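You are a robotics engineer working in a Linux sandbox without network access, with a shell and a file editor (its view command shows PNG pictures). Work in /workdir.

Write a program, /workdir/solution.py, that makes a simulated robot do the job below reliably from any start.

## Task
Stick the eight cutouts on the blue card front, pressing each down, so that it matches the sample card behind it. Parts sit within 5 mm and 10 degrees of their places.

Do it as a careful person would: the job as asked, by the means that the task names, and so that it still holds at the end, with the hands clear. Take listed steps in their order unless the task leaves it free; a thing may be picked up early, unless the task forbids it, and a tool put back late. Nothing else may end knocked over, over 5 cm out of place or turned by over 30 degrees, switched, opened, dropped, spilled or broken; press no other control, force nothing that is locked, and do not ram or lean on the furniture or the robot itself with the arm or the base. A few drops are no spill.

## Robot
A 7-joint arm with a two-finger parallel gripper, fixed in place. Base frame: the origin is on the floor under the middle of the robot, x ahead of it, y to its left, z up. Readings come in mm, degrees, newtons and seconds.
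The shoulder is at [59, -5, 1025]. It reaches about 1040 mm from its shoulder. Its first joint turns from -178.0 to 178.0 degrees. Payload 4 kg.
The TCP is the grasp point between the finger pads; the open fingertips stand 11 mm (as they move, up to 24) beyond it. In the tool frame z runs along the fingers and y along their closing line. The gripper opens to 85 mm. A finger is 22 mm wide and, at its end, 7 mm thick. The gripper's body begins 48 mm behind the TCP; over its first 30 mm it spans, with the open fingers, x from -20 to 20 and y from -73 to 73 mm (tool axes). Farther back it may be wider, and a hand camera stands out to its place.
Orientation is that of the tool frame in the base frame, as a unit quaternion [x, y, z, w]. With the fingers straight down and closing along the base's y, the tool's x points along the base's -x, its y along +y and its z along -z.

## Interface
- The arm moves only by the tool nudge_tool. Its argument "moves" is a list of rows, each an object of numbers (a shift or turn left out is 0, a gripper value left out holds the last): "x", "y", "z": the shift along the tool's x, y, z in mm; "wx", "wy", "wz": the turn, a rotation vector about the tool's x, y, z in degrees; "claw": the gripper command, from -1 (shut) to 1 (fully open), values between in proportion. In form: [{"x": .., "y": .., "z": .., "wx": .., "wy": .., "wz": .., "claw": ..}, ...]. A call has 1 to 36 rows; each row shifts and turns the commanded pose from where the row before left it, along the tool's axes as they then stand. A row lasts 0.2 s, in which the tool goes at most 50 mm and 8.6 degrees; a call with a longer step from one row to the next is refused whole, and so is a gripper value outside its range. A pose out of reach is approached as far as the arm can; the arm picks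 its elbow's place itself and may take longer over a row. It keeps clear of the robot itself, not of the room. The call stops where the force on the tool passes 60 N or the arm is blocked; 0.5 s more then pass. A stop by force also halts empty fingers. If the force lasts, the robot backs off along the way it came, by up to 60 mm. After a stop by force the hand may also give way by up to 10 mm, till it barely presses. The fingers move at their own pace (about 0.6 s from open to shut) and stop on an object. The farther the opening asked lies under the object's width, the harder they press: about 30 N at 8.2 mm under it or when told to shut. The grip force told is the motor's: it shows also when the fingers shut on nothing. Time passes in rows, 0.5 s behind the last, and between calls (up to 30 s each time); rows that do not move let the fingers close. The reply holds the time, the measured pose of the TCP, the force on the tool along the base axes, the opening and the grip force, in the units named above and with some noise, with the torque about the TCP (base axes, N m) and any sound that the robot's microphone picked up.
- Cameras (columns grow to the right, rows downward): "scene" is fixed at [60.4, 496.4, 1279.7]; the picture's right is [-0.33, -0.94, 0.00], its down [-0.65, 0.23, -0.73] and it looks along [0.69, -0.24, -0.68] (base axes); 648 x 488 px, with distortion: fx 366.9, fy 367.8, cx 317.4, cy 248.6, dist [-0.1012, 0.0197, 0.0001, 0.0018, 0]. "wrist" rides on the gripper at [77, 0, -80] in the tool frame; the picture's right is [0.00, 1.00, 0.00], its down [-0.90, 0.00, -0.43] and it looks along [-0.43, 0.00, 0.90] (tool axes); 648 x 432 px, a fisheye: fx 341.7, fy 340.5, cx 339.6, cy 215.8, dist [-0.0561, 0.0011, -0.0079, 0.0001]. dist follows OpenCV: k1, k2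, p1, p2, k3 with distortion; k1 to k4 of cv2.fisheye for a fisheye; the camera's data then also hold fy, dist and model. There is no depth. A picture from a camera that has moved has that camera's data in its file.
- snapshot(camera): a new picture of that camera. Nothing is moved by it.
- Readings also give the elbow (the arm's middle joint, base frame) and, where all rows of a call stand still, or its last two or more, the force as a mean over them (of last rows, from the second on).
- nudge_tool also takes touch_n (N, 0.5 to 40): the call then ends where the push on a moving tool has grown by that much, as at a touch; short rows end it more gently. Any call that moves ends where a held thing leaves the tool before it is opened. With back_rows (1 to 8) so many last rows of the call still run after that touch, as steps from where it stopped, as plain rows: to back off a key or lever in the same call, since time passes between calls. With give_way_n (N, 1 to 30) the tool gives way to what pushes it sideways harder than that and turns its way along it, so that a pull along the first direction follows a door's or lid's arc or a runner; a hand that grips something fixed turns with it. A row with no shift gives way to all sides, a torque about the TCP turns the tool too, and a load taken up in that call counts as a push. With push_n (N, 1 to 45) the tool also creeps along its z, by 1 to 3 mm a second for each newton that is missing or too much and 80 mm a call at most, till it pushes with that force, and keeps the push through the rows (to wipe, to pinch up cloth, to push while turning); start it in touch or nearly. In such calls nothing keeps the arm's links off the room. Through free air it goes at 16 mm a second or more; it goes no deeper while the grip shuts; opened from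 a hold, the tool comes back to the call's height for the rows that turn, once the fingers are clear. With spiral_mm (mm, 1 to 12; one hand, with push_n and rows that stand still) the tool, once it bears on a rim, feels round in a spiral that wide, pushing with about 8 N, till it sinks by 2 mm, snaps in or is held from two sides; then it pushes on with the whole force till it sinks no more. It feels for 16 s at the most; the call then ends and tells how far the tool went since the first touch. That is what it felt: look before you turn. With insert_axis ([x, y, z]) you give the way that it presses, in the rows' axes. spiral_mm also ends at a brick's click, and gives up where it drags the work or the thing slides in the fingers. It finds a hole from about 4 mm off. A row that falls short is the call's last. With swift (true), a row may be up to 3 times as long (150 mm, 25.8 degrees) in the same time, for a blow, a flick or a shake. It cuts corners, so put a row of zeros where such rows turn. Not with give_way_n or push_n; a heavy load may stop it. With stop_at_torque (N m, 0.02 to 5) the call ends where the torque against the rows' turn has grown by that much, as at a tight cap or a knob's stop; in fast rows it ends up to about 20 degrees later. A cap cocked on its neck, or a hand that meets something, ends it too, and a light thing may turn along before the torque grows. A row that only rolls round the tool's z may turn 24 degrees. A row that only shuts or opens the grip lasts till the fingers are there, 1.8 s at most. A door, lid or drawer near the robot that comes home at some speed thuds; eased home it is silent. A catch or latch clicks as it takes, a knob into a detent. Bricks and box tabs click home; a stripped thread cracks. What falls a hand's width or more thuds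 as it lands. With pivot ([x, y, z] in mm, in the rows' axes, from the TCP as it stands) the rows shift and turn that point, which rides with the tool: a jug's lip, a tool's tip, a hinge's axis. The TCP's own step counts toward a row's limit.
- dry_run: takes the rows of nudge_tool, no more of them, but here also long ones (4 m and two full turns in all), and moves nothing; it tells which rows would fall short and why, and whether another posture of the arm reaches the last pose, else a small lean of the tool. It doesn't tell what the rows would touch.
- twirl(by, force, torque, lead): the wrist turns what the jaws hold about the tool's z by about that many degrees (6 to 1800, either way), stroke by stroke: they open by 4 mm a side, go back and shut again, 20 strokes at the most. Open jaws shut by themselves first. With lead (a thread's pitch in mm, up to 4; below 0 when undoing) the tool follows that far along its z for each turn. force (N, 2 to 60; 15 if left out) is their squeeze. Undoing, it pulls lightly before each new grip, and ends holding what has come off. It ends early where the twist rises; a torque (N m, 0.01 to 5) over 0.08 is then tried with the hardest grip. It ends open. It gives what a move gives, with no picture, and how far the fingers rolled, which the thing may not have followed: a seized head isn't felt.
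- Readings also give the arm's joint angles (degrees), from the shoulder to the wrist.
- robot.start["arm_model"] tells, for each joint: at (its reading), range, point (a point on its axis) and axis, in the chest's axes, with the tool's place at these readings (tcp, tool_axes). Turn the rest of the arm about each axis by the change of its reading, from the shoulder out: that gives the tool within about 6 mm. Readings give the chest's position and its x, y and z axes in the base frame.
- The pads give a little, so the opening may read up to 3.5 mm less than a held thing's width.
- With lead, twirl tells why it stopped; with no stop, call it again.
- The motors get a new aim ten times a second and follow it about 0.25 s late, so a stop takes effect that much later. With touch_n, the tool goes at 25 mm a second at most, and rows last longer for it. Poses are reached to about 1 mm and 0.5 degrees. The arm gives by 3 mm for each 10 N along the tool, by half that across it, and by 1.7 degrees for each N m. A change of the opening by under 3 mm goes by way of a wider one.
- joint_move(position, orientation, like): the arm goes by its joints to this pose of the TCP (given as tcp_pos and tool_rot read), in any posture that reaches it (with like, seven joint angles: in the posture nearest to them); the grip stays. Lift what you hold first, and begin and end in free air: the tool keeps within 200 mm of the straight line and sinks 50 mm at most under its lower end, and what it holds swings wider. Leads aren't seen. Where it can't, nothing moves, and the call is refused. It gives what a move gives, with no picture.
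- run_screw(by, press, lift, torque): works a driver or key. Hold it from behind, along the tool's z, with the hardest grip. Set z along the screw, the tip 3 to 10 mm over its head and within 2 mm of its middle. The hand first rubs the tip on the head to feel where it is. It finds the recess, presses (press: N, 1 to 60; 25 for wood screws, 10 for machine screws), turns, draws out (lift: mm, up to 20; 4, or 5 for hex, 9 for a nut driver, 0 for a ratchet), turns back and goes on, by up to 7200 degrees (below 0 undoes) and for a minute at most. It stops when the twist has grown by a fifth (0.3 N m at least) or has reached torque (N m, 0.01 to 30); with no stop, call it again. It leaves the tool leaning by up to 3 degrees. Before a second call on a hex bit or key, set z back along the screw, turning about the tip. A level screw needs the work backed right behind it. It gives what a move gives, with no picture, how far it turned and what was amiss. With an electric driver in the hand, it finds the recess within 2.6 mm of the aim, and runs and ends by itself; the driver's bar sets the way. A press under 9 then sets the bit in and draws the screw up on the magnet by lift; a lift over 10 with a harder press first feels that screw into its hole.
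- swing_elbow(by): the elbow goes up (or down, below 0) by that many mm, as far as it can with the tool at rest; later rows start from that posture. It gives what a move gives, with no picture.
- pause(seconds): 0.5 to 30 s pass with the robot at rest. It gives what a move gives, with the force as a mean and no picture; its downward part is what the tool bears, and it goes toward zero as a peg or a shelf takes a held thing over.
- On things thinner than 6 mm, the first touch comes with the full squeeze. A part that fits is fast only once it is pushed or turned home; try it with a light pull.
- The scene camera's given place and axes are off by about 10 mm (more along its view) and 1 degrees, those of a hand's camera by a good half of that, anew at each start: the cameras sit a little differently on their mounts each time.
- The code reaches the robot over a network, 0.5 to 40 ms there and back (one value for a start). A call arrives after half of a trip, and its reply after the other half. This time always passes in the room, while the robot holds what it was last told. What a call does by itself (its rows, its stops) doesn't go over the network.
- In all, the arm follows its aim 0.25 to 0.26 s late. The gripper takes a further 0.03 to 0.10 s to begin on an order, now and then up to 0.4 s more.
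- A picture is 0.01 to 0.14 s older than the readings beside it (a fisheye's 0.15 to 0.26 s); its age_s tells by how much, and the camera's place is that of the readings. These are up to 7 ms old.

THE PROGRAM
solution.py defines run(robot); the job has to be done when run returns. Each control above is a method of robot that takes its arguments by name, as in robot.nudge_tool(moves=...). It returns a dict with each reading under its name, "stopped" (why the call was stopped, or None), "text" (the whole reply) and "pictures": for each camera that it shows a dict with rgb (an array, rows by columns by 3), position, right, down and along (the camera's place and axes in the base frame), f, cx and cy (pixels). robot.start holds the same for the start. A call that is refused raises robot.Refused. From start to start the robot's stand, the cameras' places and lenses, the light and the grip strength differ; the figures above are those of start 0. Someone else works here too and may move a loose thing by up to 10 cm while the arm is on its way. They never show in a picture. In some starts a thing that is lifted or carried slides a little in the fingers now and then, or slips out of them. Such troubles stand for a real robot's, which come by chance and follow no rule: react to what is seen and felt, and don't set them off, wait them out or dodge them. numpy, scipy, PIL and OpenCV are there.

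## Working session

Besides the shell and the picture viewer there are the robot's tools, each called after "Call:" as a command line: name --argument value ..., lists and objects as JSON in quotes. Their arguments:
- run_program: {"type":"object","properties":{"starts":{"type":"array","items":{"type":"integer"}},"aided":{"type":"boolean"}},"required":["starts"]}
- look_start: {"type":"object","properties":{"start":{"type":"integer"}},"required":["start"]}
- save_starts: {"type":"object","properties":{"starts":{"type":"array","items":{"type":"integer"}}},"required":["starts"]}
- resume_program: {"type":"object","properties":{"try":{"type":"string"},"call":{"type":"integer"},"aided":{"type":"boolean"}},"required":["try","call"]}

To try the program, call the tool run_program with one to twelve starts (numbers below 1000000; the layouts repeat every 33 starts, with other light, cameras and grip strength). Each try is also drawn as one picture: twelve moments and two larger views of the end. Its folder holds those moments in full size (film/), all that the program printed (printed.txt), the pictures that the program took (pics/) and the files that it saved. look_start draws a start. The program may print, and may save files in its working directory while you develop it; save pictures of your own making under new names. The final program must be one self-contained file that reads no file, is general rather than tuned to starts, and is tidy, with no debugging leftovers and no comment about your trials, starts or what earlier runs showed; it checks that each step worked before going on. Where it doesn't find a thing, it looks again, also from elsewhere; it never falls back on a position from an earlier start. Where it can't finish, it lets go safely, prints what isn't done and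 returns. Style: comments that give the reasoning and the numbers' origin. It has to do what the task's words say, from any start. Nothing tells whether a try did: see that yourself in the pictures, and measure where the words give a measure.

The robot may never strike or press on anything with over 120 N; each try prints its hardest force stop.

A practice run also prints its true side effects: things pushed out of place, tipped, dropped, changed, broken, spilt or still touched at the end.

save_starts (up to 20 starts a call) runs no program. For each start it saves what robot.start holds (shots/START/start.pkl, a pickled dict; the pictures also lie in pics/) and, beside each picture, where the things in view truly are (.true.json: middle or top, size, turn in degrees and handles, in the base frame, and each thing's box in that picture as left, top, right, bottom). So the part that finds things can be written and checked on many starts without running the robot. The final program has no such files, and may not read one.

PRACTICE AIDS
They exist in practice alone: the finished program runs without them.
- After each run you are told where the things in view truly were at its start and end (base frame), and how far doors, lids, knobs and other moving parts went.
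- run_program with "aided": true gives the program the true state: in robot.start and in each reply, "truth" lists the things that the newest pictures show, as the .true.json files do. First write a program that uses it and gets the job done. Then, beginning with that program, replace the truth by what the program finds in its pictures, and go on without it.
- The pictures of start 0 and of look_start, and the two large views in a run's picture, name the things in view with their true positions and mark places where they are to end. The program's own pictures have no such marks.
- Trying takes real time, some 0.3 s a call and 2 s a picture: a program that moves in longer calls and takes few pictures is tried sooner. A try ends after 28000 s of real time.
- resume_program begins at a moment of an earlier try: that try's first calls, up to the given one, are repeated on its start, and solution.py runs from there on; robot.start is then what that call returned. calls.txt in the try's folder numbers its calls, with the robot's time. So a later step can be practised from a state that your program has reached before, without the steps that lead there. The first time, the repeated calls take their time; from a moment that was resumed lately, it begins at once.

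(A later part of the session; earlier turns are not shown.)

```bash
cd /workdir; ls; ls dev; cat dev/sol.py
```

```text
dev
pics
runs
shots
solution.py
start0
tab.py
aided.py
aided2.py
aided3.py
ba.py
ba3.pkl
base.py
cam.py
card.png
col.py
data.py
kin.py
mounts.pkl
p_body0.png
p_body1.png
p_body2.png
p_fish0.png
p_greet0.png
p_sand0.png
p_sand1.png
p_sea0.png
p_shell0.png
p_wave0.png
p_wave1.png
p_weed0.png
rect1.py
samp.py
shapes.py
sol.py
t1.py
t2.py
t3.py
t4.py
t5.py
t6.py
t7.py
t8.py
t9.py
vis.py
"""Stick the eight cutouts on the blue card front so that it matches the sample card.

The program knows what the card and the cutouts look like, but not where anything is. It
  1. finds the card, feels its height and calibrates the wrist camera on its border,
  2. reads the place of every cutout from the sample card,
  3. lays the cutouts, lower layer first: it measures each where it lies, in the hand and
     after letting go, lays it anew if it is off or has fallen, and presses it down,
  4. checks the finished card and mends what is off.

Lengths are in mm, angles in degrees and forces in N. A pose is a 4 x 4 matrix. A flat thing's
pose is the middle of its top face, with x to the right and y upward in its artwork.
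"""
import itertools

import cv2
import numpy as np
from numpy.linalg import inv, norm
from scipy import fft
from scipy.ndimage import gaussian_filter1d
from scipy.optimize import least_squares, minimize
from scipy.spatial.transform import Rotation

UP = np.array([0., 0., 1.])
THICK = 6.              # the foam of the cutouts
PAD = 11.               # half the width of a finger
GAP = 6.                # room between a cutout and each finger on the way down
HOVER = 22.             # height over the grip or the place at which the hand stops to look
PRESS = 12.             # a firm fingertip's push, a tenth of what is allowed
GOOD = 2.3, 4.5         # a cutout is laid anew beyond this: about half the task's 5 mm, 10 degrees
PASS = 4., 8.           # the task's limits less what the measurement may be off by


class Unfinished(Exception):
    """The job can't go on."""


class Dropped(Exception):
    """The cutout has left the fingers."""


# ---------------------------------------------------------------- geometry

def frame(x=0, y=0, z=0, rx=0, ry=0, rz=0):
    """The pose with this position and rotation vector."""
    pose = np.eye(4)
    pose[:3, :3] = Rotation.from_rotvec([rx, ry, rz], degrees=True).as_matrix()
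    pose[:3, 3] = x, y, z
    return pose


def put(pose, points):
    """Points (x, y) or (x, y, z) of a pose's frame, in the frame around it."""
    points = np.asarray(points, float)
    return points @ pose[:3, :points.shape[-1]].T + pose[:3, 3]


def yaw(pose):
    return np.degrees(np.arctan2(pose[1, 0], pose[0, 0]))


def level(pose):
    return frame(*pose[:3, 3], rz=yaw(pose))


def lattice(reach, step):
    """A square of points (x, y) round the origin."""
    row = step * np.arange(-(reach // step), reach // step + 1)
    return np.stack(np.meshgrid(row, row), -1)


# ---------------------------------------------------------------- what the things look like

class Shape:
    """A flat thing: its colour, its outline (anticlockwise) and how it can be held.

    grips: (x, y, direction of closing), the best first.
    inked: a dark line runs just inside the rim and must not be taken for it.
    white: the top looks like the cut sides, so the rim that shows is partly the lower one.
    twofold: the outline is the same after half a turn.
    printed: the outline says too little about the turn, so the print has to tell it.
    """

    def __init__(self, name, colour, corners, grips=(),
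                 inked=False, white=False, twofold=False, printed=False):
        self.name, self.colour, self.grips = name, np.array(colour, float), grips
        self.inked, self.white, self.twofold, self.printed = inked, white, twofold, printed
        self.corners = np.array(corners, np.float32)
        self.area = cv2.contourArea(self.corners)
        self.radius = float(norm(self.corners, axis=1).max())
        loop = np.vstack([self.corners, self.corners[:1]])
        way = np.r_[0, np.cumsum(norm(np.diff(loop, axis=0), axis=1))]
        at = np.linspace(0, way[-1], int(min(200, way[-1])), endpoint=False)
        behind, self.rim, ahead = (
            np.stack([np.interp((at + step) % way[-1], way, c) for c in loop.T], -1)
            for step in (-.8, 0, .8))
        self.normals = (ahead - behind)[:, ::-1] * [1, -1] / norm(ahead - behind, axis=1)[:, None]
        grid = lattice(self.radius, np.sqrt(self.area / 500)).reshape(-1, 2)
        self.inner = grid[self.depth(grid) > 2]

    def depth(self, points):
        """How far inside the outline the points are."""
        points = np.asarray(points)
        return np.reshape([cv2.pointPolygonTest(self.corners, (float(x), float(y)), True)
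                           for x, y in points[..., :2].reshape(-1, 2)], points.shape[:-1])


def mirrored(half):
    return half + [(x, -y) for x, y in half[::-1] if y]


def wavy(middle, height, period, crest):
    return [(x, middle + height * np.cos(2 * np.pi * (x - crest) / period))
            for x in range(78, -79, -3)]


# Outlines are traced from close pictures, to about 0.3 mm; colours are RGB in middling light.
WHITE = np.array([240., 233., 210.])
BODY = [(35.9, 0), (35.2, 2.5), (33.8, 4.6), (31.4, 6.4), (27.1, 7.8), (23.5, 8.1), (17.6, 6.8),
        (14, 10.6), (16, 12.8), (17.7, 16.5), (17.7, 19.6), (16.4, 22.8), (14.4, 25), (11.8, 26.7),
        (7.5, 27.9), (2.6, 28.7), (-1.1, 28), (-.8, 25.8), (1.4, 23.1), (2.7, 19), (1.4, 17.8),
        (-5, 18.3), (-12, 17.5), (-16, 16.3), (-20, 20.2), (-22.8, 21.5), (-27.2, 22.6),
        (-31, 22.3), (-32.1, 19.8), (-31.4, 15.4), (-29, 10.9), (-26.2, 7.4), (-28, 3.3), (-36, 0)]
WEED = [(.1, -24.5), (2, -23.9), (4, -22.8), (5.9, -19.6), (5.7, -16.1), (4.4, -9.7), (4.5, -5.9),
        (6.9, .9), (7.7, 4.3), (7.9, 7.3), (7.4, 13.1), (5.6, 20.5), (3.3, 23.4)]
FISH = [(17, 0), (15.8, 3.7), (14.3, 5.6), (12.3, 7.2), (8.3, 9.2), (2.6, 9.8), (-2.3, 8.8),
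        (-5.9, 6.8), (-9.2, 3.7), (-17, 8.7)]
SEASHELL = [(9.5, 0), (8.9, 3.5), (6.9, 7.1), (3.6, 9.5), (0, 10.2), (-2.5, 9.7), (-5.3, 8.3),
            (-7.9, 5.3), (-9.4, 4.4)]
STRIP_GRIPS = [(0, 0, 90), (20, 0, 90), (-20, 0, 90), (40, 0, 90), (-40, 0, 90)]


def cutouts():
    return [
        Shape('sand bank', (240, 206, 133), [(-78, -14), (78, -14)] + wavy(11.5, 2.5, 104, 16.5),
              STRIP_GRIPS),
        Shape('wave', (88, 145, 186), [(78, 12), (-78, 12)] + wavy(-10, 2, 39, 0)[::-1],
              STRIP_GRIPS),
        # Head to tail first: on the card its flippers leave no room for a finger.
        Shape('turtle body', (245, 217, 80), mirrored(BODY), [(0, 0, 0), (2, 0, 90)], inked=True),
        # Held by one bend it lies on the pads at three points; held in the middle it twists.
        Shape('seaweed', (72, 146, 122), WEED + [(-x, -y) for x, y in WEED],
              [(0, -9.5, -3), (0, 9.5, -3), (0, 0, 90)], inked=True, twofold=True),
        Shape('fish', (245, 146, 58), mirrored(FISH), [(0, 0, 90), (0, 0, 0), (9, 0, 90)],
              inked=True),
        Shape('turtle shell', (166, 214, 91),
              [(23.1 * np.cos(a), 18.2 * np.sin(a)) for a in np.radians(range(0, 360, 10))],
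              [(0, 0, 90), (0, 0, 0), (0, 0, 45), (0, 0, 135)], inked=True, twofold=True),
        Shape('greeting', WHITE, mirrored([(27, 0), (31, 9), (-31, 9), (-27, 0)]),
              [(0, 0, 90), (16, 0, 90), (-16, 0, 90), (0, 0, 0)],
              white=True, twofold=True, printed=True),
        Shape('seashell', (228, 146, 149), [(-y, x) for x, y in mirrored(SEASHELL)],
              [(0, 0, 0), (0, 0, 90), (0, 0, 45), (0, 0, 135)], inked=True, printed=True)]


# The card is 178 x 127 mm. Bare, it shows best by its blue face; with cutouts on it, by its white
# border, which is 4.7 mm wide at the short sides (at the long ones the strips hide its inner rim).
FACE = Shape('card', (180, 212, 210), mirrored([(89, 63.5), (-89, 63.5)]))
BORDER = Shape('card', WHITE, FACE.corners)
BORDER.inner = FACE.rim - 2 * FACE.normals
SIDES = np.array(list(itertools.product((-1, 1), range(-54, 55, 3))))
BORDER.rim = np.vstack([FACE.rim, SIDES * [84.3, 1]])
BORDER.normals = np.vstack([FACE.normals, SIDES * [-1, 0]])


# ---------------------------------------------------------------- seeing

def tip(opening):
    """How far the fingertips stand beyond the TCP: they swing on 57 mm links, from 11 to 24 mm."""
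    return np.sqrt(57 ** 2 - ((opening - 12) / 2) ** 2) - 32.85


class View:
    """A picture, its camera and what stands in the way in it: the fingers and the sample."""

    def __init__(self, picture, tool=None, opening=None):
        self.lens, self.tool, self.opening = picture, tool, opening
        self.rgb = np.asarray(picture['rgb'], np.float32)
        self.pose = frame(*picture['position'])
        axes = np.array([picture[axis] for axis in ('right', 'down', 'along')]).T
        self.pose[:3, :3] = Rotation.from_matrix(axes).as_matrix()
        self.tint, self.sample = np.ones(3), None

    def project(self, points, camera=None):
        camera = self.pose if camera is None else camera
        lens, k = self.lens, self.lens['dist']
        ray = (points - camera[:3, 3]) @ camera[:3, :3]
        aside = np.hypot(ray[..., 0], ray[..., 1]) + 1e-9
        # Beyond 1.1 rad a point is outside either picture, and the lens formulas fold back.
        angle = np.minimum(np.arctan2(aside, ray[..., 2]), 1.1)
        if lens.get('model') == 'fisheye':
            radius = angle * np.polyval([*k[::-1], 1], angle ** 2)
        else:
            radius = np.tan(angle) * np.polyval([k[1], k[0], 1], np.tan(angle) ** 2)
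        flat = ray[..., :2] * (radius / aside)[..., None]
        return flat * [lens['f'], lens['fy']] + [lens['cx'], lens['cy']]

    def colours(self, points):
        pixels = self.project(points).astype(np.float32)
        found = cv2.remap(self.rgb, pixels.reshape(len(pixels), -1, 2), None, cv2.INTER_CUBIC,
                          borderMode=cv2.BORDER_REPLICATE)
        return np.clip(found.reshape(*pixels.shape[:-1], 3), 0, 255)

    def rays(self, pose, points):
        """The camera's place and its rays to the points, in the frame of a pose."""
        eye = put(inv(pose), self.pose[:3, 3])
        return eye, np.moveaxis(put(inv(pose), points) - eye, -1, 0)

    def sees(self, points):
        pixels = self.project(points)
        seen = ((pixels > 1) & (pixels < np.array(self.rgb.shape[1::-1]) - 2)).all(-1)
        if self.tool is not None:
            # The fisheye's picture is a disc.
            seen &= norm(pixels - [self.lens['cx'], self.lens['cy']], axis=-1) < .94 * self.lens['f']
            # A ray is blocked where it crosses the fingers' slab above their tips and outside
            # their gap; their outer side flares toward the knuckles.
            eye, (x, y, z) = self.rays(self.tool, points)
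            depth, half = tip(self.opening) + 1 - eye[2], self.opening / 2
            enter, leave = ((eye[0] + side * (PAD + 1)) / np.maximum(-x, 1e-6) for side in (-1, 1))
            leave = np.minimum(np.minimum(leave, 1), depth / np.maximum(z, 1e-6))
            seen &= ~((enter < leave) & (abs(eye[1] + leave * y) > half - 1)
                      & (abs(eye[1] + enter * y) < half + 12 + 1.5 * (depth - enter * z)))
        if self.sample is not None:
            # The cutouts on the sample must never be taken for loose ones.
            eye, (x, y, z) = self.rays(self.sample, points)
            hit = (THICK - eye[2]) / np.minimum(z, -1e-6)
            seen &= ~((hit < 1) & (abs(eye[0] + hit * x) < 95) & (abs(eye[1] + hit * y) < 70))
        return seen


def colour_match(rgb, colour):
    """1 where a pixel may be this colour, from deep shade to overexposure, falling off to 0."""
    seen, own = np.log(rgb + 10), np.log(colour + 10)
    trust = np.where(rgb > 250, .01, 1)
    gain = np.clip((trust * (seen - own)).sum(-1) / trust.sum(-1), np.log(.3), np.log(1.4))
    off = seen - np.minimum(own + gain[..., None], np.log(265))
    # The most alike of the cutouts' colours are about 0.3 apart in these units.
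    return np.exp(-(off ** 2).sum(-1) / (2 * .13 ** 2))


def search(shape, view, plane, reach, turn, grain):
    """The best score and pose of a shape on a plane, within +-reach and +-turn of its origin.

    Half the score is for the colour inside, half for edges that run along the outline.
    """
    margin = int(shape.radius / grain) + 2
    grid = lattice(reach + margin * grain, grain)
    points = put(plane, grid)
    rgb = view.colours(points)
    logs = cv2.GaussianBlur(np.log(rgb + 10), (0, 0), .8)
    logs -= .6 * logs.mean(-1, keepdims=True)           # hue counts for more than shade
    slope = np.gradient(logs, axis=1) + 1j * np.gradient(logs, axis=0)
    # Squaring makes light-to-dark and dark-to-light alike; 0.015 is about the wood's grain.
    edges = (slope ** 2).sum(-1) / ((abs(slope) ** 2).sum(-1) + .015 ** 2)
    layers = [colour_match(rgb, shape.colour * view.tint), edges.real, edges.imag]
    size = (fft.next_fast_len(len(grid), real=True),) * 2
    layers = fft.rfft2(np.array(layers, np.float32) * view.sees(points), size)
    steps = int(turn / min(15, np.degrees(2.5 * grain / shape.radius)) + .9)
    best = -1, plane
    for angle in np.linspace(-turn, turn, 2 * steps + 1):
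        spin = frame(rz=angle)[:2, :2].T
        along = (shape.normals @ spin @ [1, 1j]) ** 2
        stencil = np.zeros((3, *size), np.float32)
        for layer, spots, weights in zip(stencil, (shape.inner, shape.rim, shape.rim),
                                         (1, along.real, along.imag)):
            column, row = np.round(spots @ spin / grain).astype(int).T
            np.add.at(layer, (-row, -column), weights / len(spots) / 2)
        scores = fft.irfft2((layers * fft.rfft2(stencil)).sum(0), size)
        inside = slice(margin, len(grid) - margin)
        _, score, _, (column, row) = cv2.minMaxLoc(scores[inside, inside])
        if score > best[0]:
            best = score, plane @ frame(*grid[row + margin, column + margin], rz=angle)
    return best


class Edges:
    """Where a view shows the rim of a shape, looked for within +-span of a pose."""

    def __init__(self, shape, view, pose, span):
        flat = np.zeros(len(shape.rim))
        rim, out = np.c_[shape.rim, flat], np.c_[shape.normals, flat]
        along = np.cross(UP, out)
        if shape.white:
            rim[((put(inv(pose), view.pose[:3, 3]) - rim) * out).sum(1) > 0, 2] = -THICK
        seen = view.sees(put(pose, rim - out)) & view.sees(put(pose, rim + 1.5 * out))
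        inner = put(pose, shape.inner)
        shown = view.sees(inner)
        own = np.median(view.colours(inner[shown]), axis=0) + 1 if shown.any() else shape.colour
        hue = WHITE / norm(WHITE) if shape is BORDER else own / norm(own)

        # The rim is where the colour most quickly gets unlike the thing's own, going outward.
        steps = np.arange(-span - 1, span + 1.01, .2)
        lines = rim[:, None] + steps[:, None] * out[:, None]
        rgb = np.mean([view.colours(put(pose, lines + s * along[:, None])) for s in (-.5, 0, .5)], 0)
        light = rgb @ hue
        unlike = norm(rgb - light[..., None] * hue, axis=-1) - (.1 if shape.inked else .35) * light
        rise = gaussian_filter1d(unlike / norm(own), 2, axis=1, order=1) / .2
        rise *= np.exp(-(steps / span) ** 2 / 2)
        best = rise[:, 2:-2].argmax(1) + 2
        before, peak, after = (rise[np.arange(len(rim)), best + i] for i in (-1, 0, 1))
        offset = steps[best] + .1 * (before - after) / np.minimum(before - 2 * peak + after, -1e-9)
        good = seen & (peak > .012) & (peak > before) & (peak > after)      # 0.012: over the noise

        def pixels(shift):
            return view.project(put(pose, (rim + shift)[good]))

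        across = (pixels(.1 * along) - pixels(0))[:, ::-1] * [1, -1]
        self.across = across / ((pixels(out) - pixels(0)) * across).sum(1)[:, None]
        self.view, self.rim, self.found = view, rim[good], pixels(offset[:, None] * out)
        # A thing that is mostly hidden must not pass as a good fit.
        self.expected = max(seen.sum(), len(rim) * .45)

    def misfit(self, pose, camera=None):
        """How far outside the outline at this pose each piece of rim was seen, in mm."""
        shown = self.view.project(put(pose, self.rim), camera)
        return ((self.found - shown) * self.across).sum(1)


def robust_fit(errors, x, slack, scale):
    """Least squares that discounts errors over scale and ties x to 0 within about slack."""
    for _ in range(4):
        weight = 1 / np.sqrt(1 + (errors(x) / scale) ** 2)
        x = least_squares(lambda x: np.r_[errors(x) * weight, x / slack], x, max_nfev=4).x
    return x


def refine(shape, views, guess, slack, spans=(4, 2.5, 1.5)):
    """The pose that best fits the rim in the views, and the share of the rim that agrees with it."""
    def errors(x):
        return np.concatenate([e.misfit(guess @ frame(*x)) for e in edges])

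    x = np.zeros(6)
    for span in spans:
        edges = [Edges(shape, view, guess @ frame(*x), span) for view in views]
        x = robust_fit(errors, x, np.array(slack), span / 5)
    return guess @ frame(*x), (abs(errors(x)) < .6).sum() / sum(e.expected for e in edges)


def detect(part, view, guess, reach, turn=180):
    """How well (0 if not at all) a view shows a cutout near a guess, and its pose there."""
    # A twofold cutout keeps the nearer of its two turns, so it is never laid upside down.
    turn = min(turn, 90) if part.twofold else turn
    _, pose = search(part, view, guess, reach, turn, 1 + part.radius / 100)
    pose, share = refine(part, [view], pose, (5, 5, 1, 2, 2, 15))
    inner = put(pose, part.inner)
    inner = inner[view.sees(inner)]
    if share < .6 or len(inner) < 10:
        return 0, pose
    colour = np.median(colour_match(view.colours(inner), part.colour * view.tint))
    return (share + colour if colour > .35 else 0), pose


def print_of(part, view, pose):
    """The fine print on a cutout's face, freed from shading, and where it can be seen."""
    points = put(pose, lattice(part.radius, .4))
    light = np.log(view.colours(points).mean(-1) + 10)
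    return cv2.GaussianBlur(light, (0, 0), .8) - cv2.GaussianBlur(light, (0, 0), 3), view.sees(points)


def turn_by_print(part, view, pose, model):
    """How well the print matches the model from the sample, and the pose turned to match it."""
    face = part.depth(lattice(part.radius, .4)) > 1.8
    face &= print_of(part, view, pose)[1]
    if face.sum() < 100:
        return 0, pose

    def unlike(x):                                      # x: two shifts and tens of degrees
        ink = print_of(part, view, pose @ frame(x[0], x[1], rz=10 * x[2]))[0]
        return -np.nan_to_num(np.corrcoef(ink[face], model[face])[0, 1])

    first = min(([0, 0, turn] for turn in range(0, 36, 18 if part.twofold else 1)), key=unlike)
    fit = minimize(unlike, first, method='Nelder-Mead',
                   options=dict(initial_simplex=first + .4 * np.eye(4, 3), xatol=.03, fatol=.002))
    return -fit.fun, pose @ frame(rz=10 * fit.x[2])


def crossing(views, poses):
    """Where the cameras' rays to the poses' middles cross."""
    eyes = [view.pose[:3, 3] for view in views]
    rays = [pose[:3, 3] - eye for pose, eye in zip(poses, eyes)]
    aside = [np.eye(3) - np.outer(ray, ray) / (ray @ ray) for ray in rays]
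    return np.linalg.lstsq(np.vstack(aside), np.concatenate([a @ e for a, e in zip(aside, eyes)]))[0]


# ---------------------------------------------------------------- moving

# Leans of the hand about its closing line, the smallest first. Leaning outward brings the wrist
# nearer to the shoulder and keeps both fingertips at one height.
PITCHES = sorted(range(-30, 31, 2), key=abs)


def hand(position, angles):
    """The tool's pose. At angles (heading, 0, 0) the fingers point down and close across the
    heading, with the camera behind them; then come pitch and roll."""
    heading, pitch, roll = angles
    return frame(*position, rz=heading) @ frame(rx=roll) @ frame(ry=180 + pitch)


class Arm:
    def __init__(self, robot):
        self.robot, self.held = robot, None
        self.shoulder = np.add(robot.start['chest position'], [59, -5, 0])
        self.note(robot.start)
        self.angles, self.aim = np.zeros(3), self.tool

    def note(self, reply):
        self.position, self.opening = np.array(reply['tcp_pos'], float), reply['gripper_width']
        self.tool = frame(*self.position, *Rotation.from_quat(reply['tool_rot']).as_rotvec(degrees=True))
        # With nothing between them the fingers close on to 9 mm under the held width.
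        if self.held and (self.opening < self.held - 6 or 'left the tool' in (reply['stopped'] or '')):
            self.held, self.aim = None, self.tool
            raise Dropped
        return reply

    def bearing(self, position):
        x, y, _ = position - self.shoulder
        return np.degrees(np.arctan2(y, x))

    def heading(self, wanted, position):
        """The nearest heading that the last joint allows there, and how far off that is.

        That joint is at its middle when the hand heads for the shoulder. Of its 175 degrees
        either way, 25 are left for what the elbow's swing adds."""
        middle = self.bearing(position) - 180
        turn = (wanted - middle + 180) % 360 - 180
        return middle + np.clip(turn, -150, 150), max(abs(turn) - 150, 0)

    def reaches(self, position, angles):
        """The wrist is 310 mm behind the TCP and gets 730 mm from the shoulder, arm stretched."""
        return norm(put(hand(position, angles), [0, 0, -310]) - self.shoulder) < 722

    def unfold(self, position, heading):
        """Go there in the plain elbow-up posture, which heading() and reaches() count on."""
        bearing, self.angles = self.bearing(position), np.array([heading, 0, 0])
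        self.note(self.robot.joint_move(
            position=position.tolist(),
            orientation=Rotation.from_matrix(hand(position, self.angles)[:3, :3]).as_quat().tolist(),
            like=[float(q) for q in (bearing, 35, 0, 70, 0, 75, 180 - bearing + heading)]))
        self.aim = self.tool

    def go(self, position, angles=None, opening=None, step=30., rest=2, **options):
        """Move in a straight line; True if the arm was stopped on the way."""
        angles = self.angles if angles is None else np.array(angles, float)
        start, turned = self.position, self.angles
        count = int(max(norm(position - start) / step, abs(angles - turned).sum() / 7)) + 1
        # Shifts start from the measured place. Turns start from the commanded one: chasing the
        # last half degree would only work the play in the joints.
        last = self.aim.copy()
        last[:3, 3] = start
        path, rows = [], []
        for share in np.linspace(0, 1, count + 1)[1:]:
            goal = hand(start + share * (position - start), turned + share * (angles - turned))
            change = inv(last) @ goal
            turn = Rotation.from_matrix(change[:3, :3]).as_rotvec(degrees=True)
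            # A row turns 8.6 degrees at most, which matters if the last move fell short.
            parts = int(norm(turn) / 8) + 1
            for _ in range(parts - 1):
                last = last @ frame(0, 0, 0, *turn / parts)
                rows.append(np.r_[0, 0, 0, turn / parts])
                path.append(last)
            rows.append(np.r_[(inv(last) @ goal)[:3, 3], turn / parts])
            path.append(goal)
            last = goal
        rows = [dict(zip(('x', 'y', 'z', 'wx', 'wy', 'wz'), row.tolist())) for row in rows]
        rows += [{'x': 0.}] * rest
        if opening is not None:
            rows[0]['claw'] = claw(opening)
        return self.run(rows, turned, angles, last, options)
```

```bash
cd /workdir; cat dev/aided3.py; cat dev/data.py
```

```text
import numpy as np, cv2, pickle
from scipy.spatial.transform import Rotation as Rot
U=np.array([1,-1,0])/2**.5; V=np.array([1,1,0])/2**.5; Z=np.array([0,0,1.])
def Rz(a): return Rot.from_euler('z',a,degrees=True).as_matrix()
def ori(h,t=0,roll=0):
    return Rz(h)@Rot.from_euler('x',roll,degrees=True).as_matrix()@np.diag([-1.,1,-1])@Rot.from_euler('y',t,degrees=True).as_matrix()
def tip(w): return 24.15-57+np.sqrt(57**2-((w-12)/2)**2)
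class Arm:
    def __init__(s,robot):
        s.robot=robot; s.take(robot.start); s.log=[]; s.ang=np.array([0.,0,0])
    def take(s,r):
        s.r=r; s.p=np.array(r['tcp_pos'],float); s.R=Rot.from_quat(r['tool_rot']).as_matrix(); return r
    def go(s,p,ang=None,w=None,step=35.,still=0,**kw):
        p=np.array(p,float); ang=s.ang if ang is None else np.array(ang,float)
        n=int(max(1,np.ceil(np.linalg.norm(p-s.p)/step),np.ceil(np.abs(ang-s.ang).sum()/7.5)))
        rows=[]; p0,R0=s.p,s.R
        for i in range(1,n+1):
            p1=s.p+(p-s.p)*i/n; R1=ori(*(s.ang+(ang-s.ang)*i/n))
            d=R0.T@(p1-p0); rv=Rot.from_matrix(R0.T@R1).as_rotvec(degrees=True)
            rows.append(dict(zip(('x','y','z','wx','wy','wz'),map(float,np.r_[d,rv])))); p0,R0=p1,R1
        rows+=[{'x':0.} for _ in range(still)]
        if w is not None: rows[0]['claw']=float(np.clip(w/42.5-1,-1,1))
        for i in range(0,len(rows),36):
            r=s.take(s.robot.nudge_tool(moves=rows[i:i+36],**kw))
            if 'out of reach' in r['text']: print('SHORT',r['text'])
            if r['stopped']:
                if 'touch_n' not in kw: print('STOP',r['stopped'])
                break
        s.ang=ang
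        return r
    def grip(s,w): return s.take(s.robot.nudge_tool(moves=[{'claw':float(np.clip(w/42.5-1,-1,1))}]))
    def snap(s,tag,cam='wrist'):
        r=s.robot.snapshot(camera=cam); pic=dict(r['pictures'][cam]); pic['rgb']=cv2.imencode('.png',pic['rgb'])[1]; s.log.append(dict(pic=pic,truth=r['truth'],p=s.p,R=s.R,w=s.r['gripper_width'],tag=tag,q=s.r['joint angles'])); return {t['name']:t for t in r['truth']}
PARTS=[('sand bank cutout',(0,-44,0,0),0,26.5),('wave cutout',(0,46,0,0),0,22),('turtle body cutout',(-3.6,2.9,12,0),-90,72),('seaweed cutout',(-68,.5,0,0),-90,15),
('fish cutout',(59.3,4,0,0),0,19),('turtle shell cutout',(-8.5,1.9,12,6),0,36),('greeting cutout',(-33.4,-46,0,6),0,18),('seashell cutout',(52,-45,0,6),-90,20)]
def f(t): return (t['centre'],t['yaw'],t['tilt']) if t else None
def run(robot):
    a=Arm(robot)
    T={t['name']:t for t in robot.start['truth']}
    c=(np.array(T['wave cutout']['centre'])+np.array(T['sand bank cutout']['centre']))/2+45*V; c[2]=751
    p=c+200*Z-50*U; az=np.degrees(np.arctan2(p[1],p[0]-60))
    a.take(robot.joint_move(position=list(p),orientation=list(Rot.from_matrix(ori(-45)).as_quat()),like=[az,35,0,70,0,75,180-az-45])); a.ang=np.array([-45.,0,0])
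    a.go(p,still=2); T.update(a.snap('card'))

    def cam(at,h,ang):
        R=ori(*ang); a.go(at+h*Z-R@np.array([77,0,-80.]),ang,still=2)
    for h in (-90,-135,-180,-225):
        a.go(c+110*Z,(h,0,0),still=2); a.snap('cal')
    a.go(c+150*Z,(-45,0,0))
    cam(c+20*V-75*U,210,(-45,0,40)); a.snap('sample')
    cam(c+0*V-10*U,190,(-45,15,45)); a.snap('sample')
    a.go(c+170*Z,(-45,0,0))
    cam(c+15*V-310*U,230,(-45,0,0)); T.update(a.snap('survey'))
    cam(c+0*V+110*U,230,(-45,-5,0)); T.update(a.snap('survey'))
    a.go(c+120*Z,(-45,0,0)); a.go(c+50*Z,w=0,still=3); a.snap('cal'); a.go(c+30*Z); a.go(c+15*Z,step=1.5,touch_n=3); print('touch',a.p,a.r['ft_force']); a.go(c+50*Z)
    clear=.5
    for name,(tu,tv,ta,tz),ga,w in PARTS:
      for attempt in range(3):
        gy=-9.5 if 'weed' in name else 0
        def plan():
            t=T[name]; P=np.array(t['centre'])-3*Z; h=t['yaw']+ga; G=P+Rz(t['yaw'])@np.array([0,gy,0])
            for tilt in range(0,30):
                for hh in (h,h-180):
                    R=ori(hh,tilt); xg=-min(5,tilt*.3)*(0 if gy else 1)
                    tcp=G-R@np.array([xg,0,tip(w)]); low=(tcp+R@np.array([-11,0,tip(w)]))[2]; tcp[2]+=P[2]+(clear if P[2]>755 else .8)-low
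                    if np.linalg.norm(tcp+40*Z-309.5*R[:,2]-[60,0,1025])<722: return P,hh,tilt,tcp,t['yaw']
        P,h,tilt,tcp,yaw=plan(); P0=P
        a.go(np.r_[a.p[:2],max(a.p[2],tcp[2]+50)])
        a.go(tcp+50*Z+Rz(h)@np.array([(77 if h<-90 else 45)+tilt*1.8,0,0]),(h,tilt,0),w=min(85,w+30),still=2); T.update(a.snap(name+' hover'))
        P,h,tilt,tcp,yaw=plan()
        a.go(tcp+20*Z,(h,tilt,0),w=min(85,w+16),still=2); T.update(a.snap(name+' low')); P,h,tilt,tcp,yaw=plan()
        if np.linalg.norm(P-P0)>2: print('MOVED',name,P0,f(T[name]))
        a.go(tcp+15*Z,(h,tilt,0)); r=a.go(tcp,step=5,touch_n=5,still=0)
        r=a.grip(w-9); g=a.p.copy(); w0=r['gripper_width']
        r=a.go(g+30*Z,step=10,still=2); t=a.snap(name+' lifted'); T.update(t); s1=(w0,r['gripper_width'],t[name]['tilt'] if name in t else None)
        d=-45+ta-yaw; Q=c+tu*U+tv*V+tz*Z; put=Q+Rz(d)@(g-P)
        a.go(np.r_[put[:2],a.p[2]],(h+d,tilt,0),still=1)
        r=a.go(put+15*Z,still=2); t=a.snap(name+' over'); T.update(t)
        e=np.array(T[name]['centre'])-Q-18*Z-(a.p-put-15*Z); ey=T[name]['yaw']+45-ta
        msg=f'{name[:9]} t{tilt} w{s1} over w{r["gripper_width"]} {np.round(e,1)} {ey} {T[name]["tilt"]}'
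        if r['gripper_width']<w-5:
            print('LOST',msg,f(T[name])); a.go(a.p+80*Z,w=85,still=2); T.update(a.snap(name+' lost')); T.update(a.snap('lost scene','scene')); print(f(T[name])); continue
        r=a.go(put-4*Z,step=1.5,touch_n=4); msg+=f' touch {a.p[2]-put[2]:.1f}'
        r=a.grip(min(85,r['gripper_width']+8))
        a.go(a.p+30*Z,step=10,still=2); t=a.snap(name+' released'); T.update(t)
        e=np.array(T[name]['centre'])-Q-3*Z; ey=T[name]['yaw']+45-ta; print(msg,'end',np.round(e,1),ey)
        a.go(a.p+20*Z+Rz(h+d)@np.array([60,0,0]),still=2); a.snap(name+' top'); a.go(put+30*Z)
        if np.linalg.norm(e)>3.5 or abs(ey)>6: continue
        S=Q+(6+tip(0))*Z
        a.go(S+10*Z,(h+d,0,0),w=0,still=3); r=a.go(S-4*Z,step=2,touch_n=3)
        r=a.take(robot.nudge_tool(moves=[{'x':0}]*8,push_n=10)); a.go(S+12*Z,step=4); break
    a.go(a.p+60*Z); a.go(c+130*Z,(-45,0,0),w=85,still=2); a.snap('end')
    for i in range(0,len(a.log),30): pickle.dump(a.log[i:i+30],open(f'log{i//30}.pkl','wb'))
import pickle,glob,cv2,numpy as np
def load(run):
    L=[]
    for f in sorted(glob.glob(f'/workdir/runs/{run}/log*.pkl'),key=lambda s:(len(s),s)): L+=pickle.load(open(f,'rb'))
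    for e in L:
        e['pic']['rgb']=cv2.imdecode(e['pic']['rgb'],1)
        if e.get('truth') is not None: e['T']={t['name']:t for t in e['truth']}
    return L
def sheet(ims,cols,path,labels=None):
    h=max(i.shape[0] for i in ims); w=max(i.shape[1] for i in ims); rows=-(-len(ims)//cols)
    S=np.zeros((rows*h,cols*w,3),np.uint8)
    for k,i in enumerate(ims):
        i=np.ascontiguousarray(np.clip(i,0,255).astype(np.uint8))
        if i.ndim==2: i=np.dstack([i]*3)
        if labels: cv2.putText(i,str(labels[k]),(3,14),0,.45,(255,0,255),1)
        S[k//cols*h:k//cols*h+i.shape[0],k%cols*w:k%cols*w+i.shape[1]]=i
    cv2.imwrite(path,S[...,::-1])
RUNS=['014_start%d'%s for s in (2,7,8,15,18,31,1,11)]
```

```bash
cd /workdir; cat dev/t1.py dev/t2.py; echo ------; cat dev/t6.py dev/t7.py dev/t8.py dev/t9.py; ls runs | tail -20
```

```text
import sys,time; sys.path.insert(0,'/workdir/dev')
from data import *
from vis import *
np.set_printoptions(precision=2,suppress=True,linewidth=200)
POS={'sand':(-215,-45),'wave':(215,-45),'body':(190,35),'weed':(280,35),'fish':(-170,30),'shell':(-260,30),'greet':(-215,100),'sea':(215,110)}
def mk(e):
    tool=frame(*e['p']); tool[:3,:3]=e['R']; return View(e['pic'],tool,e['w'])
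def origin(L):
    T={}
    for e in L[:9]: T.update(e['T'])
    c=np.mean([np.array(T[PARTS[k].name+' cutout']['centre'])-put(frame(rz=-45),POS[k]) for k in POS],0); c[2]=751
    return frame(*c,rz=-45)
if __name__=='__main__':
  out={}
  for r in RUNS:
    L=load(r); C=origin(L); vs=[mk(L[i]) for i in (0,1,2,3,4,5,6,7,9)]
    for mode in ('tcp','cam'):
        vs=[mk(L[i]) for i in (0,1,2,3,4,5,6,7,9)]
        m0=inv(vs[0].tool)@vs[0].pose
        base=[v.tool@m0 if mode=='tcp' else v.pose.copy() for v in vs]
        x=np.zeros(11)
        for span in (12,6,3,2):
            card=C@frame(*x[:3],rz=x[3])
            for v,b in zip(vs,base): v.pose=b@frame(*x[4:10])
            ed=[find_edges(CARD,v,card,span) for v in vs]
            def res(x): return [misfit(v,C@frame(*x[:3],rz=x[3]),e,b@frame(*x[4:10]))-x[10] for v,e,b in zip(vs,ed,base)]
            x=least_squares(lambda x:np.r_[np.concatenate(res(x)),x[2]*20],x,loss='soft_l1',f_scale=.3).x
        print(r,mode,x,np.array([np.median(abs(q)) for q in res(x)]),[len(e[0]) for e in ed])
        if mode=='tcp': out[r]=m0@frame(*x[4:10]); print('   ',out[r][:3,3],m0[:3,3])
  pickle.dump(out,open('/workdir/dev/mounts.pkl','wb'))
from t1 import *
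import vis
M=pickle.load(open('/workdir/dev/mounts.pkl','rb'))
TINT={}
def mv(r,e):
    v=mk(e); v.pose=v.tool@M[r]; v.tint=TINT.get(r,np.ones(3)); return v
def tp(t): return frame(*(np.array(t['centre'])+[0,0,3]),rz=t['yaw'])
def diff(a,b):
    d=inv(a)@b; return np.r_[d[:3,3],yaw(d),np.degrees(np.arccos(min(1,d[2,2])))]
DATA={r:load(r) for r in RUNS}
for r in RUNS:
    L=DATA[r]; c=np.vstack([mv(r,L[i]).colours(put(origin(L),CARD.inner))[mv(r,L[i]).sees(put(origin(L),CARD.inner))] for i in (0,1,2,3,4,9)]); c=c[c.max(1)<245]/CARD.colour
    TINT[r]=np.median(c/c.mean(1,keepdims=True),0)
if __name__=='__main__':
 for dark in (0.1,.25,.5):
  vis.DARK=dark; print('DARK',dark)
  rng=np.random.default_rng(0)
  for k,s in PARTS.items():
    A=[];B=[];H=[]
    for r in RUNS:
        L=DATA[r]; C=origin(L); n=s.name+' cutout'; g=lambda tag:[e for e in L if e['tag']==n+' '+tag][0]
        true=C@frame(*POS[k],11); vs=[mv(r,g('hover')),mv(r,g('low'))]
        p,q,b=refine(s,vs,true@frame(*rng.uniform(-1.5,1.5,3),rz=rng.uniform(-1,1)*100/s.radius),[5,5,5,2,2,10]); A.append(np.r_[diff(true,p),q,b])
        e=[e for e in L if e['tag']==n+' released'][-1]; true=tp(e['T'][n])
        p,q,b=refine(s,[mv(r,e)],true@frame(*rng.uniform(-1.5,1.5,2),rz=rng.uniform(-1,1)*100/s.radius),[5,5,.01,.01,.01,10]); B.append(np.r_[diff(true,p),q,b])
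        e=[e for e in L if e['tag']==n+' over'][-1]; true=tp(e['T'][n])
        p,q,b=refine(s,[mv(r,e)],true@frame(*rng.uniform(-1.5,1.5,2),rz=rng.uniform(-1,1)*100/s.radius),[5,5,.3,1,1,10]); H.append(np.r_[diff(true,p),q,b])
    for t,X in (('post',A),('rel',B),('hand',H)):
        X=np.array(X); print(k.ljust(6),t.ljust(5),'mean',X.mean(0),'sd',X.std(0)[:4],'max',abs(X).max(0)[:4],'qmin %.2f'%X[:,5].min())
------
from t2 import *
for r in RUNS:
    L=DATA[r]; C=origin(L); t0=time.time(); out=[]
    for k,s in PARTS.items():
        true=C@frame(*POS[k],11); row=[]
        for i,u in ((7,-220),(8,220)):
            v=mv(r,L[i]); sc,p=search(s,v,C@frame(u,30,8),150,grain=1+s.radius/100)
            p,q,b=refine(s,[v],p,[5,5,.01,.01,.01,10]); cm=np.median(colour_match(v.colours(put(p,s.inner)),s.colour*v.tint))
            d=diff(true,p); ok=np.hypot(*d[:2])<6
            row.append(('OK ' if ok else '-- ')+'%.2f q%.2f c%.2f %4d'%(sc,q,cm,d[3]))
        print(r,k.ljust(6),sorted(row)[::-1])
    print(time.time()-t0,TINT[r])
from t2 import *
import copy
SAMPLE=copy.copy(CARD); SAMPLE.colour=WHITE; SAMPLE.inner=CARD.rim[:200]-2*CARD.normals[:200]
for r in RUNS:
    L=DATA[r]; C=origin(L); t0=time.time(); v=mv(r,L[0]); res=[]
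    for side in (0,180):
        for lean in range(30,76,5):
            for foot in range(80,181,7):
                pl=C@frame(rz=side)@frame(0,foot,0,rx=lean)@frame(0,70)
                sc,p=search(SAMPLE,v,pl,40,(0,1),2.); res.append((sc,side,lean,foot,p))
    res.sort(key=lambda x:-x[0]); print(r,[(round(x[0],2),*x[1:4]) for x in res[:5]],[round(x[0],2) for x in res if x[1]==180][0],time.time()-t0)
    p=res[0][4]; show=lambda p:np.r_[(inv(C)@p)[:3,3],Rotation.from_matrix((inv(C)@p)[:3,:3]).as_rotvec(degrees=True)]
    print('  ',show(p)); p,q,b=refine(CARD,[v],p,[10]*6,(6,4,3)); print('  ',show(p),q)
    p,q,b=refine(CARD,[mv(r,L[i]) for i in (5,6)],p,[10]*6,(6,4,2.5,1.5)); print('  ',show(p),q)
from t2 import *
R={k:[] for k in PARTS}
for r in RUNS:
    L=DATA[r]; C=origin(L); vs=[mv(r,L[i]) for i in (5,6)]
    S,q,b=refine(CARD,vs,C@frame(0,161,66,rx=50),[10]*6,(6,4,2.5,1.5))
    for k,s in PARTS.items():
        sc,p=search(s,vs[1],S@frame(z=8),75,(-90,90) if k in('weed','shell','greet') else (-180,180),grain=1+s.radius/100)
        z=12 if k in('shell','greet','sea') else 6
        p=p@frame(z=z-8)
        p,q,b=refine(s,vs,p,[5,5,.01,.01,.01,10]); R[k].append(np.r_[diff(S,p)[:4],sc,q])
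        if s.printed:
            ref=print_of(s,vs[1],p)[0]; out=[]
            for tag in ('hover','low','over','released'):
                n=s.name+' cutout'; e=[e for e in L if e['tag']==n+' '+tag][0]; v=mv(r,e); true=tp(e['T'][n])
                t0=time.time(); p1,q,b=refine(s,[v],true,[3,3,.01,.01,.01,10]); p2,c=turn_by_print(s,v,p1,ref,range(0,360,10) if k=='sea' else (0,180)); p3,c3=turn_by_print(s,v,p1,ref,(180,))
                out.append('%s edge %.1f print %.1f c%.2f/%.2f'%(tag,diff(true,p1)[3],diff(true,p2)[3]-diff(S,p)[3],c,c3))
            print(r,k,out,round(time.time()-t0,2))
for k in R: X=np.array(R[k]); print(k,X.mean(0),X.std(0),X.min(0)[4:])
from t1 import *
for st in range(40):
    s=pickle.load(open(f'/workdir/shots/{st}/start.pkl','rb')); import json
    T={t['name']:t for f in glob.glob(f'/workdir/shots/{st}/pics/*.true.json') for t in json.load(open(f))['things']}
    k=[k for k in POS if PARTS[k].name+' cutout' in T][0]
    c=np.array(T[PARTS[k].name+' cutout']['centre'])-put(frame(rz=-45),POS[k]); c[2]=751
    tool=frame(*s['tcp_pos']); tool[:3,:3]=Rotation.from_quat(s['tool_rot']).as_matrix(); row=[]; t0=time.time()
    for v in (View(s['pictures']['scene']),View(s['pictures']['wrist'],tool,s['gripper_width'])):
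        sc,p=max((search(CARD,v,frame(500,0,z),550,(-90,90),5.) for z in range(620,900,30)),key=lambda x:x[0])
        row.append('%.2f %s %d'%(sc,np.round(p[:3,3]-c),yaw(p)))
    print(st,row,round(time.time()-t0,1))
010_start0
011_start0
012_start0
013_start1
013_start15
013_start2
013_start22
013_start31
013_start6
013_start7
013_start8
014_start1
014_start11
014_start15
014_start18
014_start2
014_start31
014_start7
014_start8
015_start0
```

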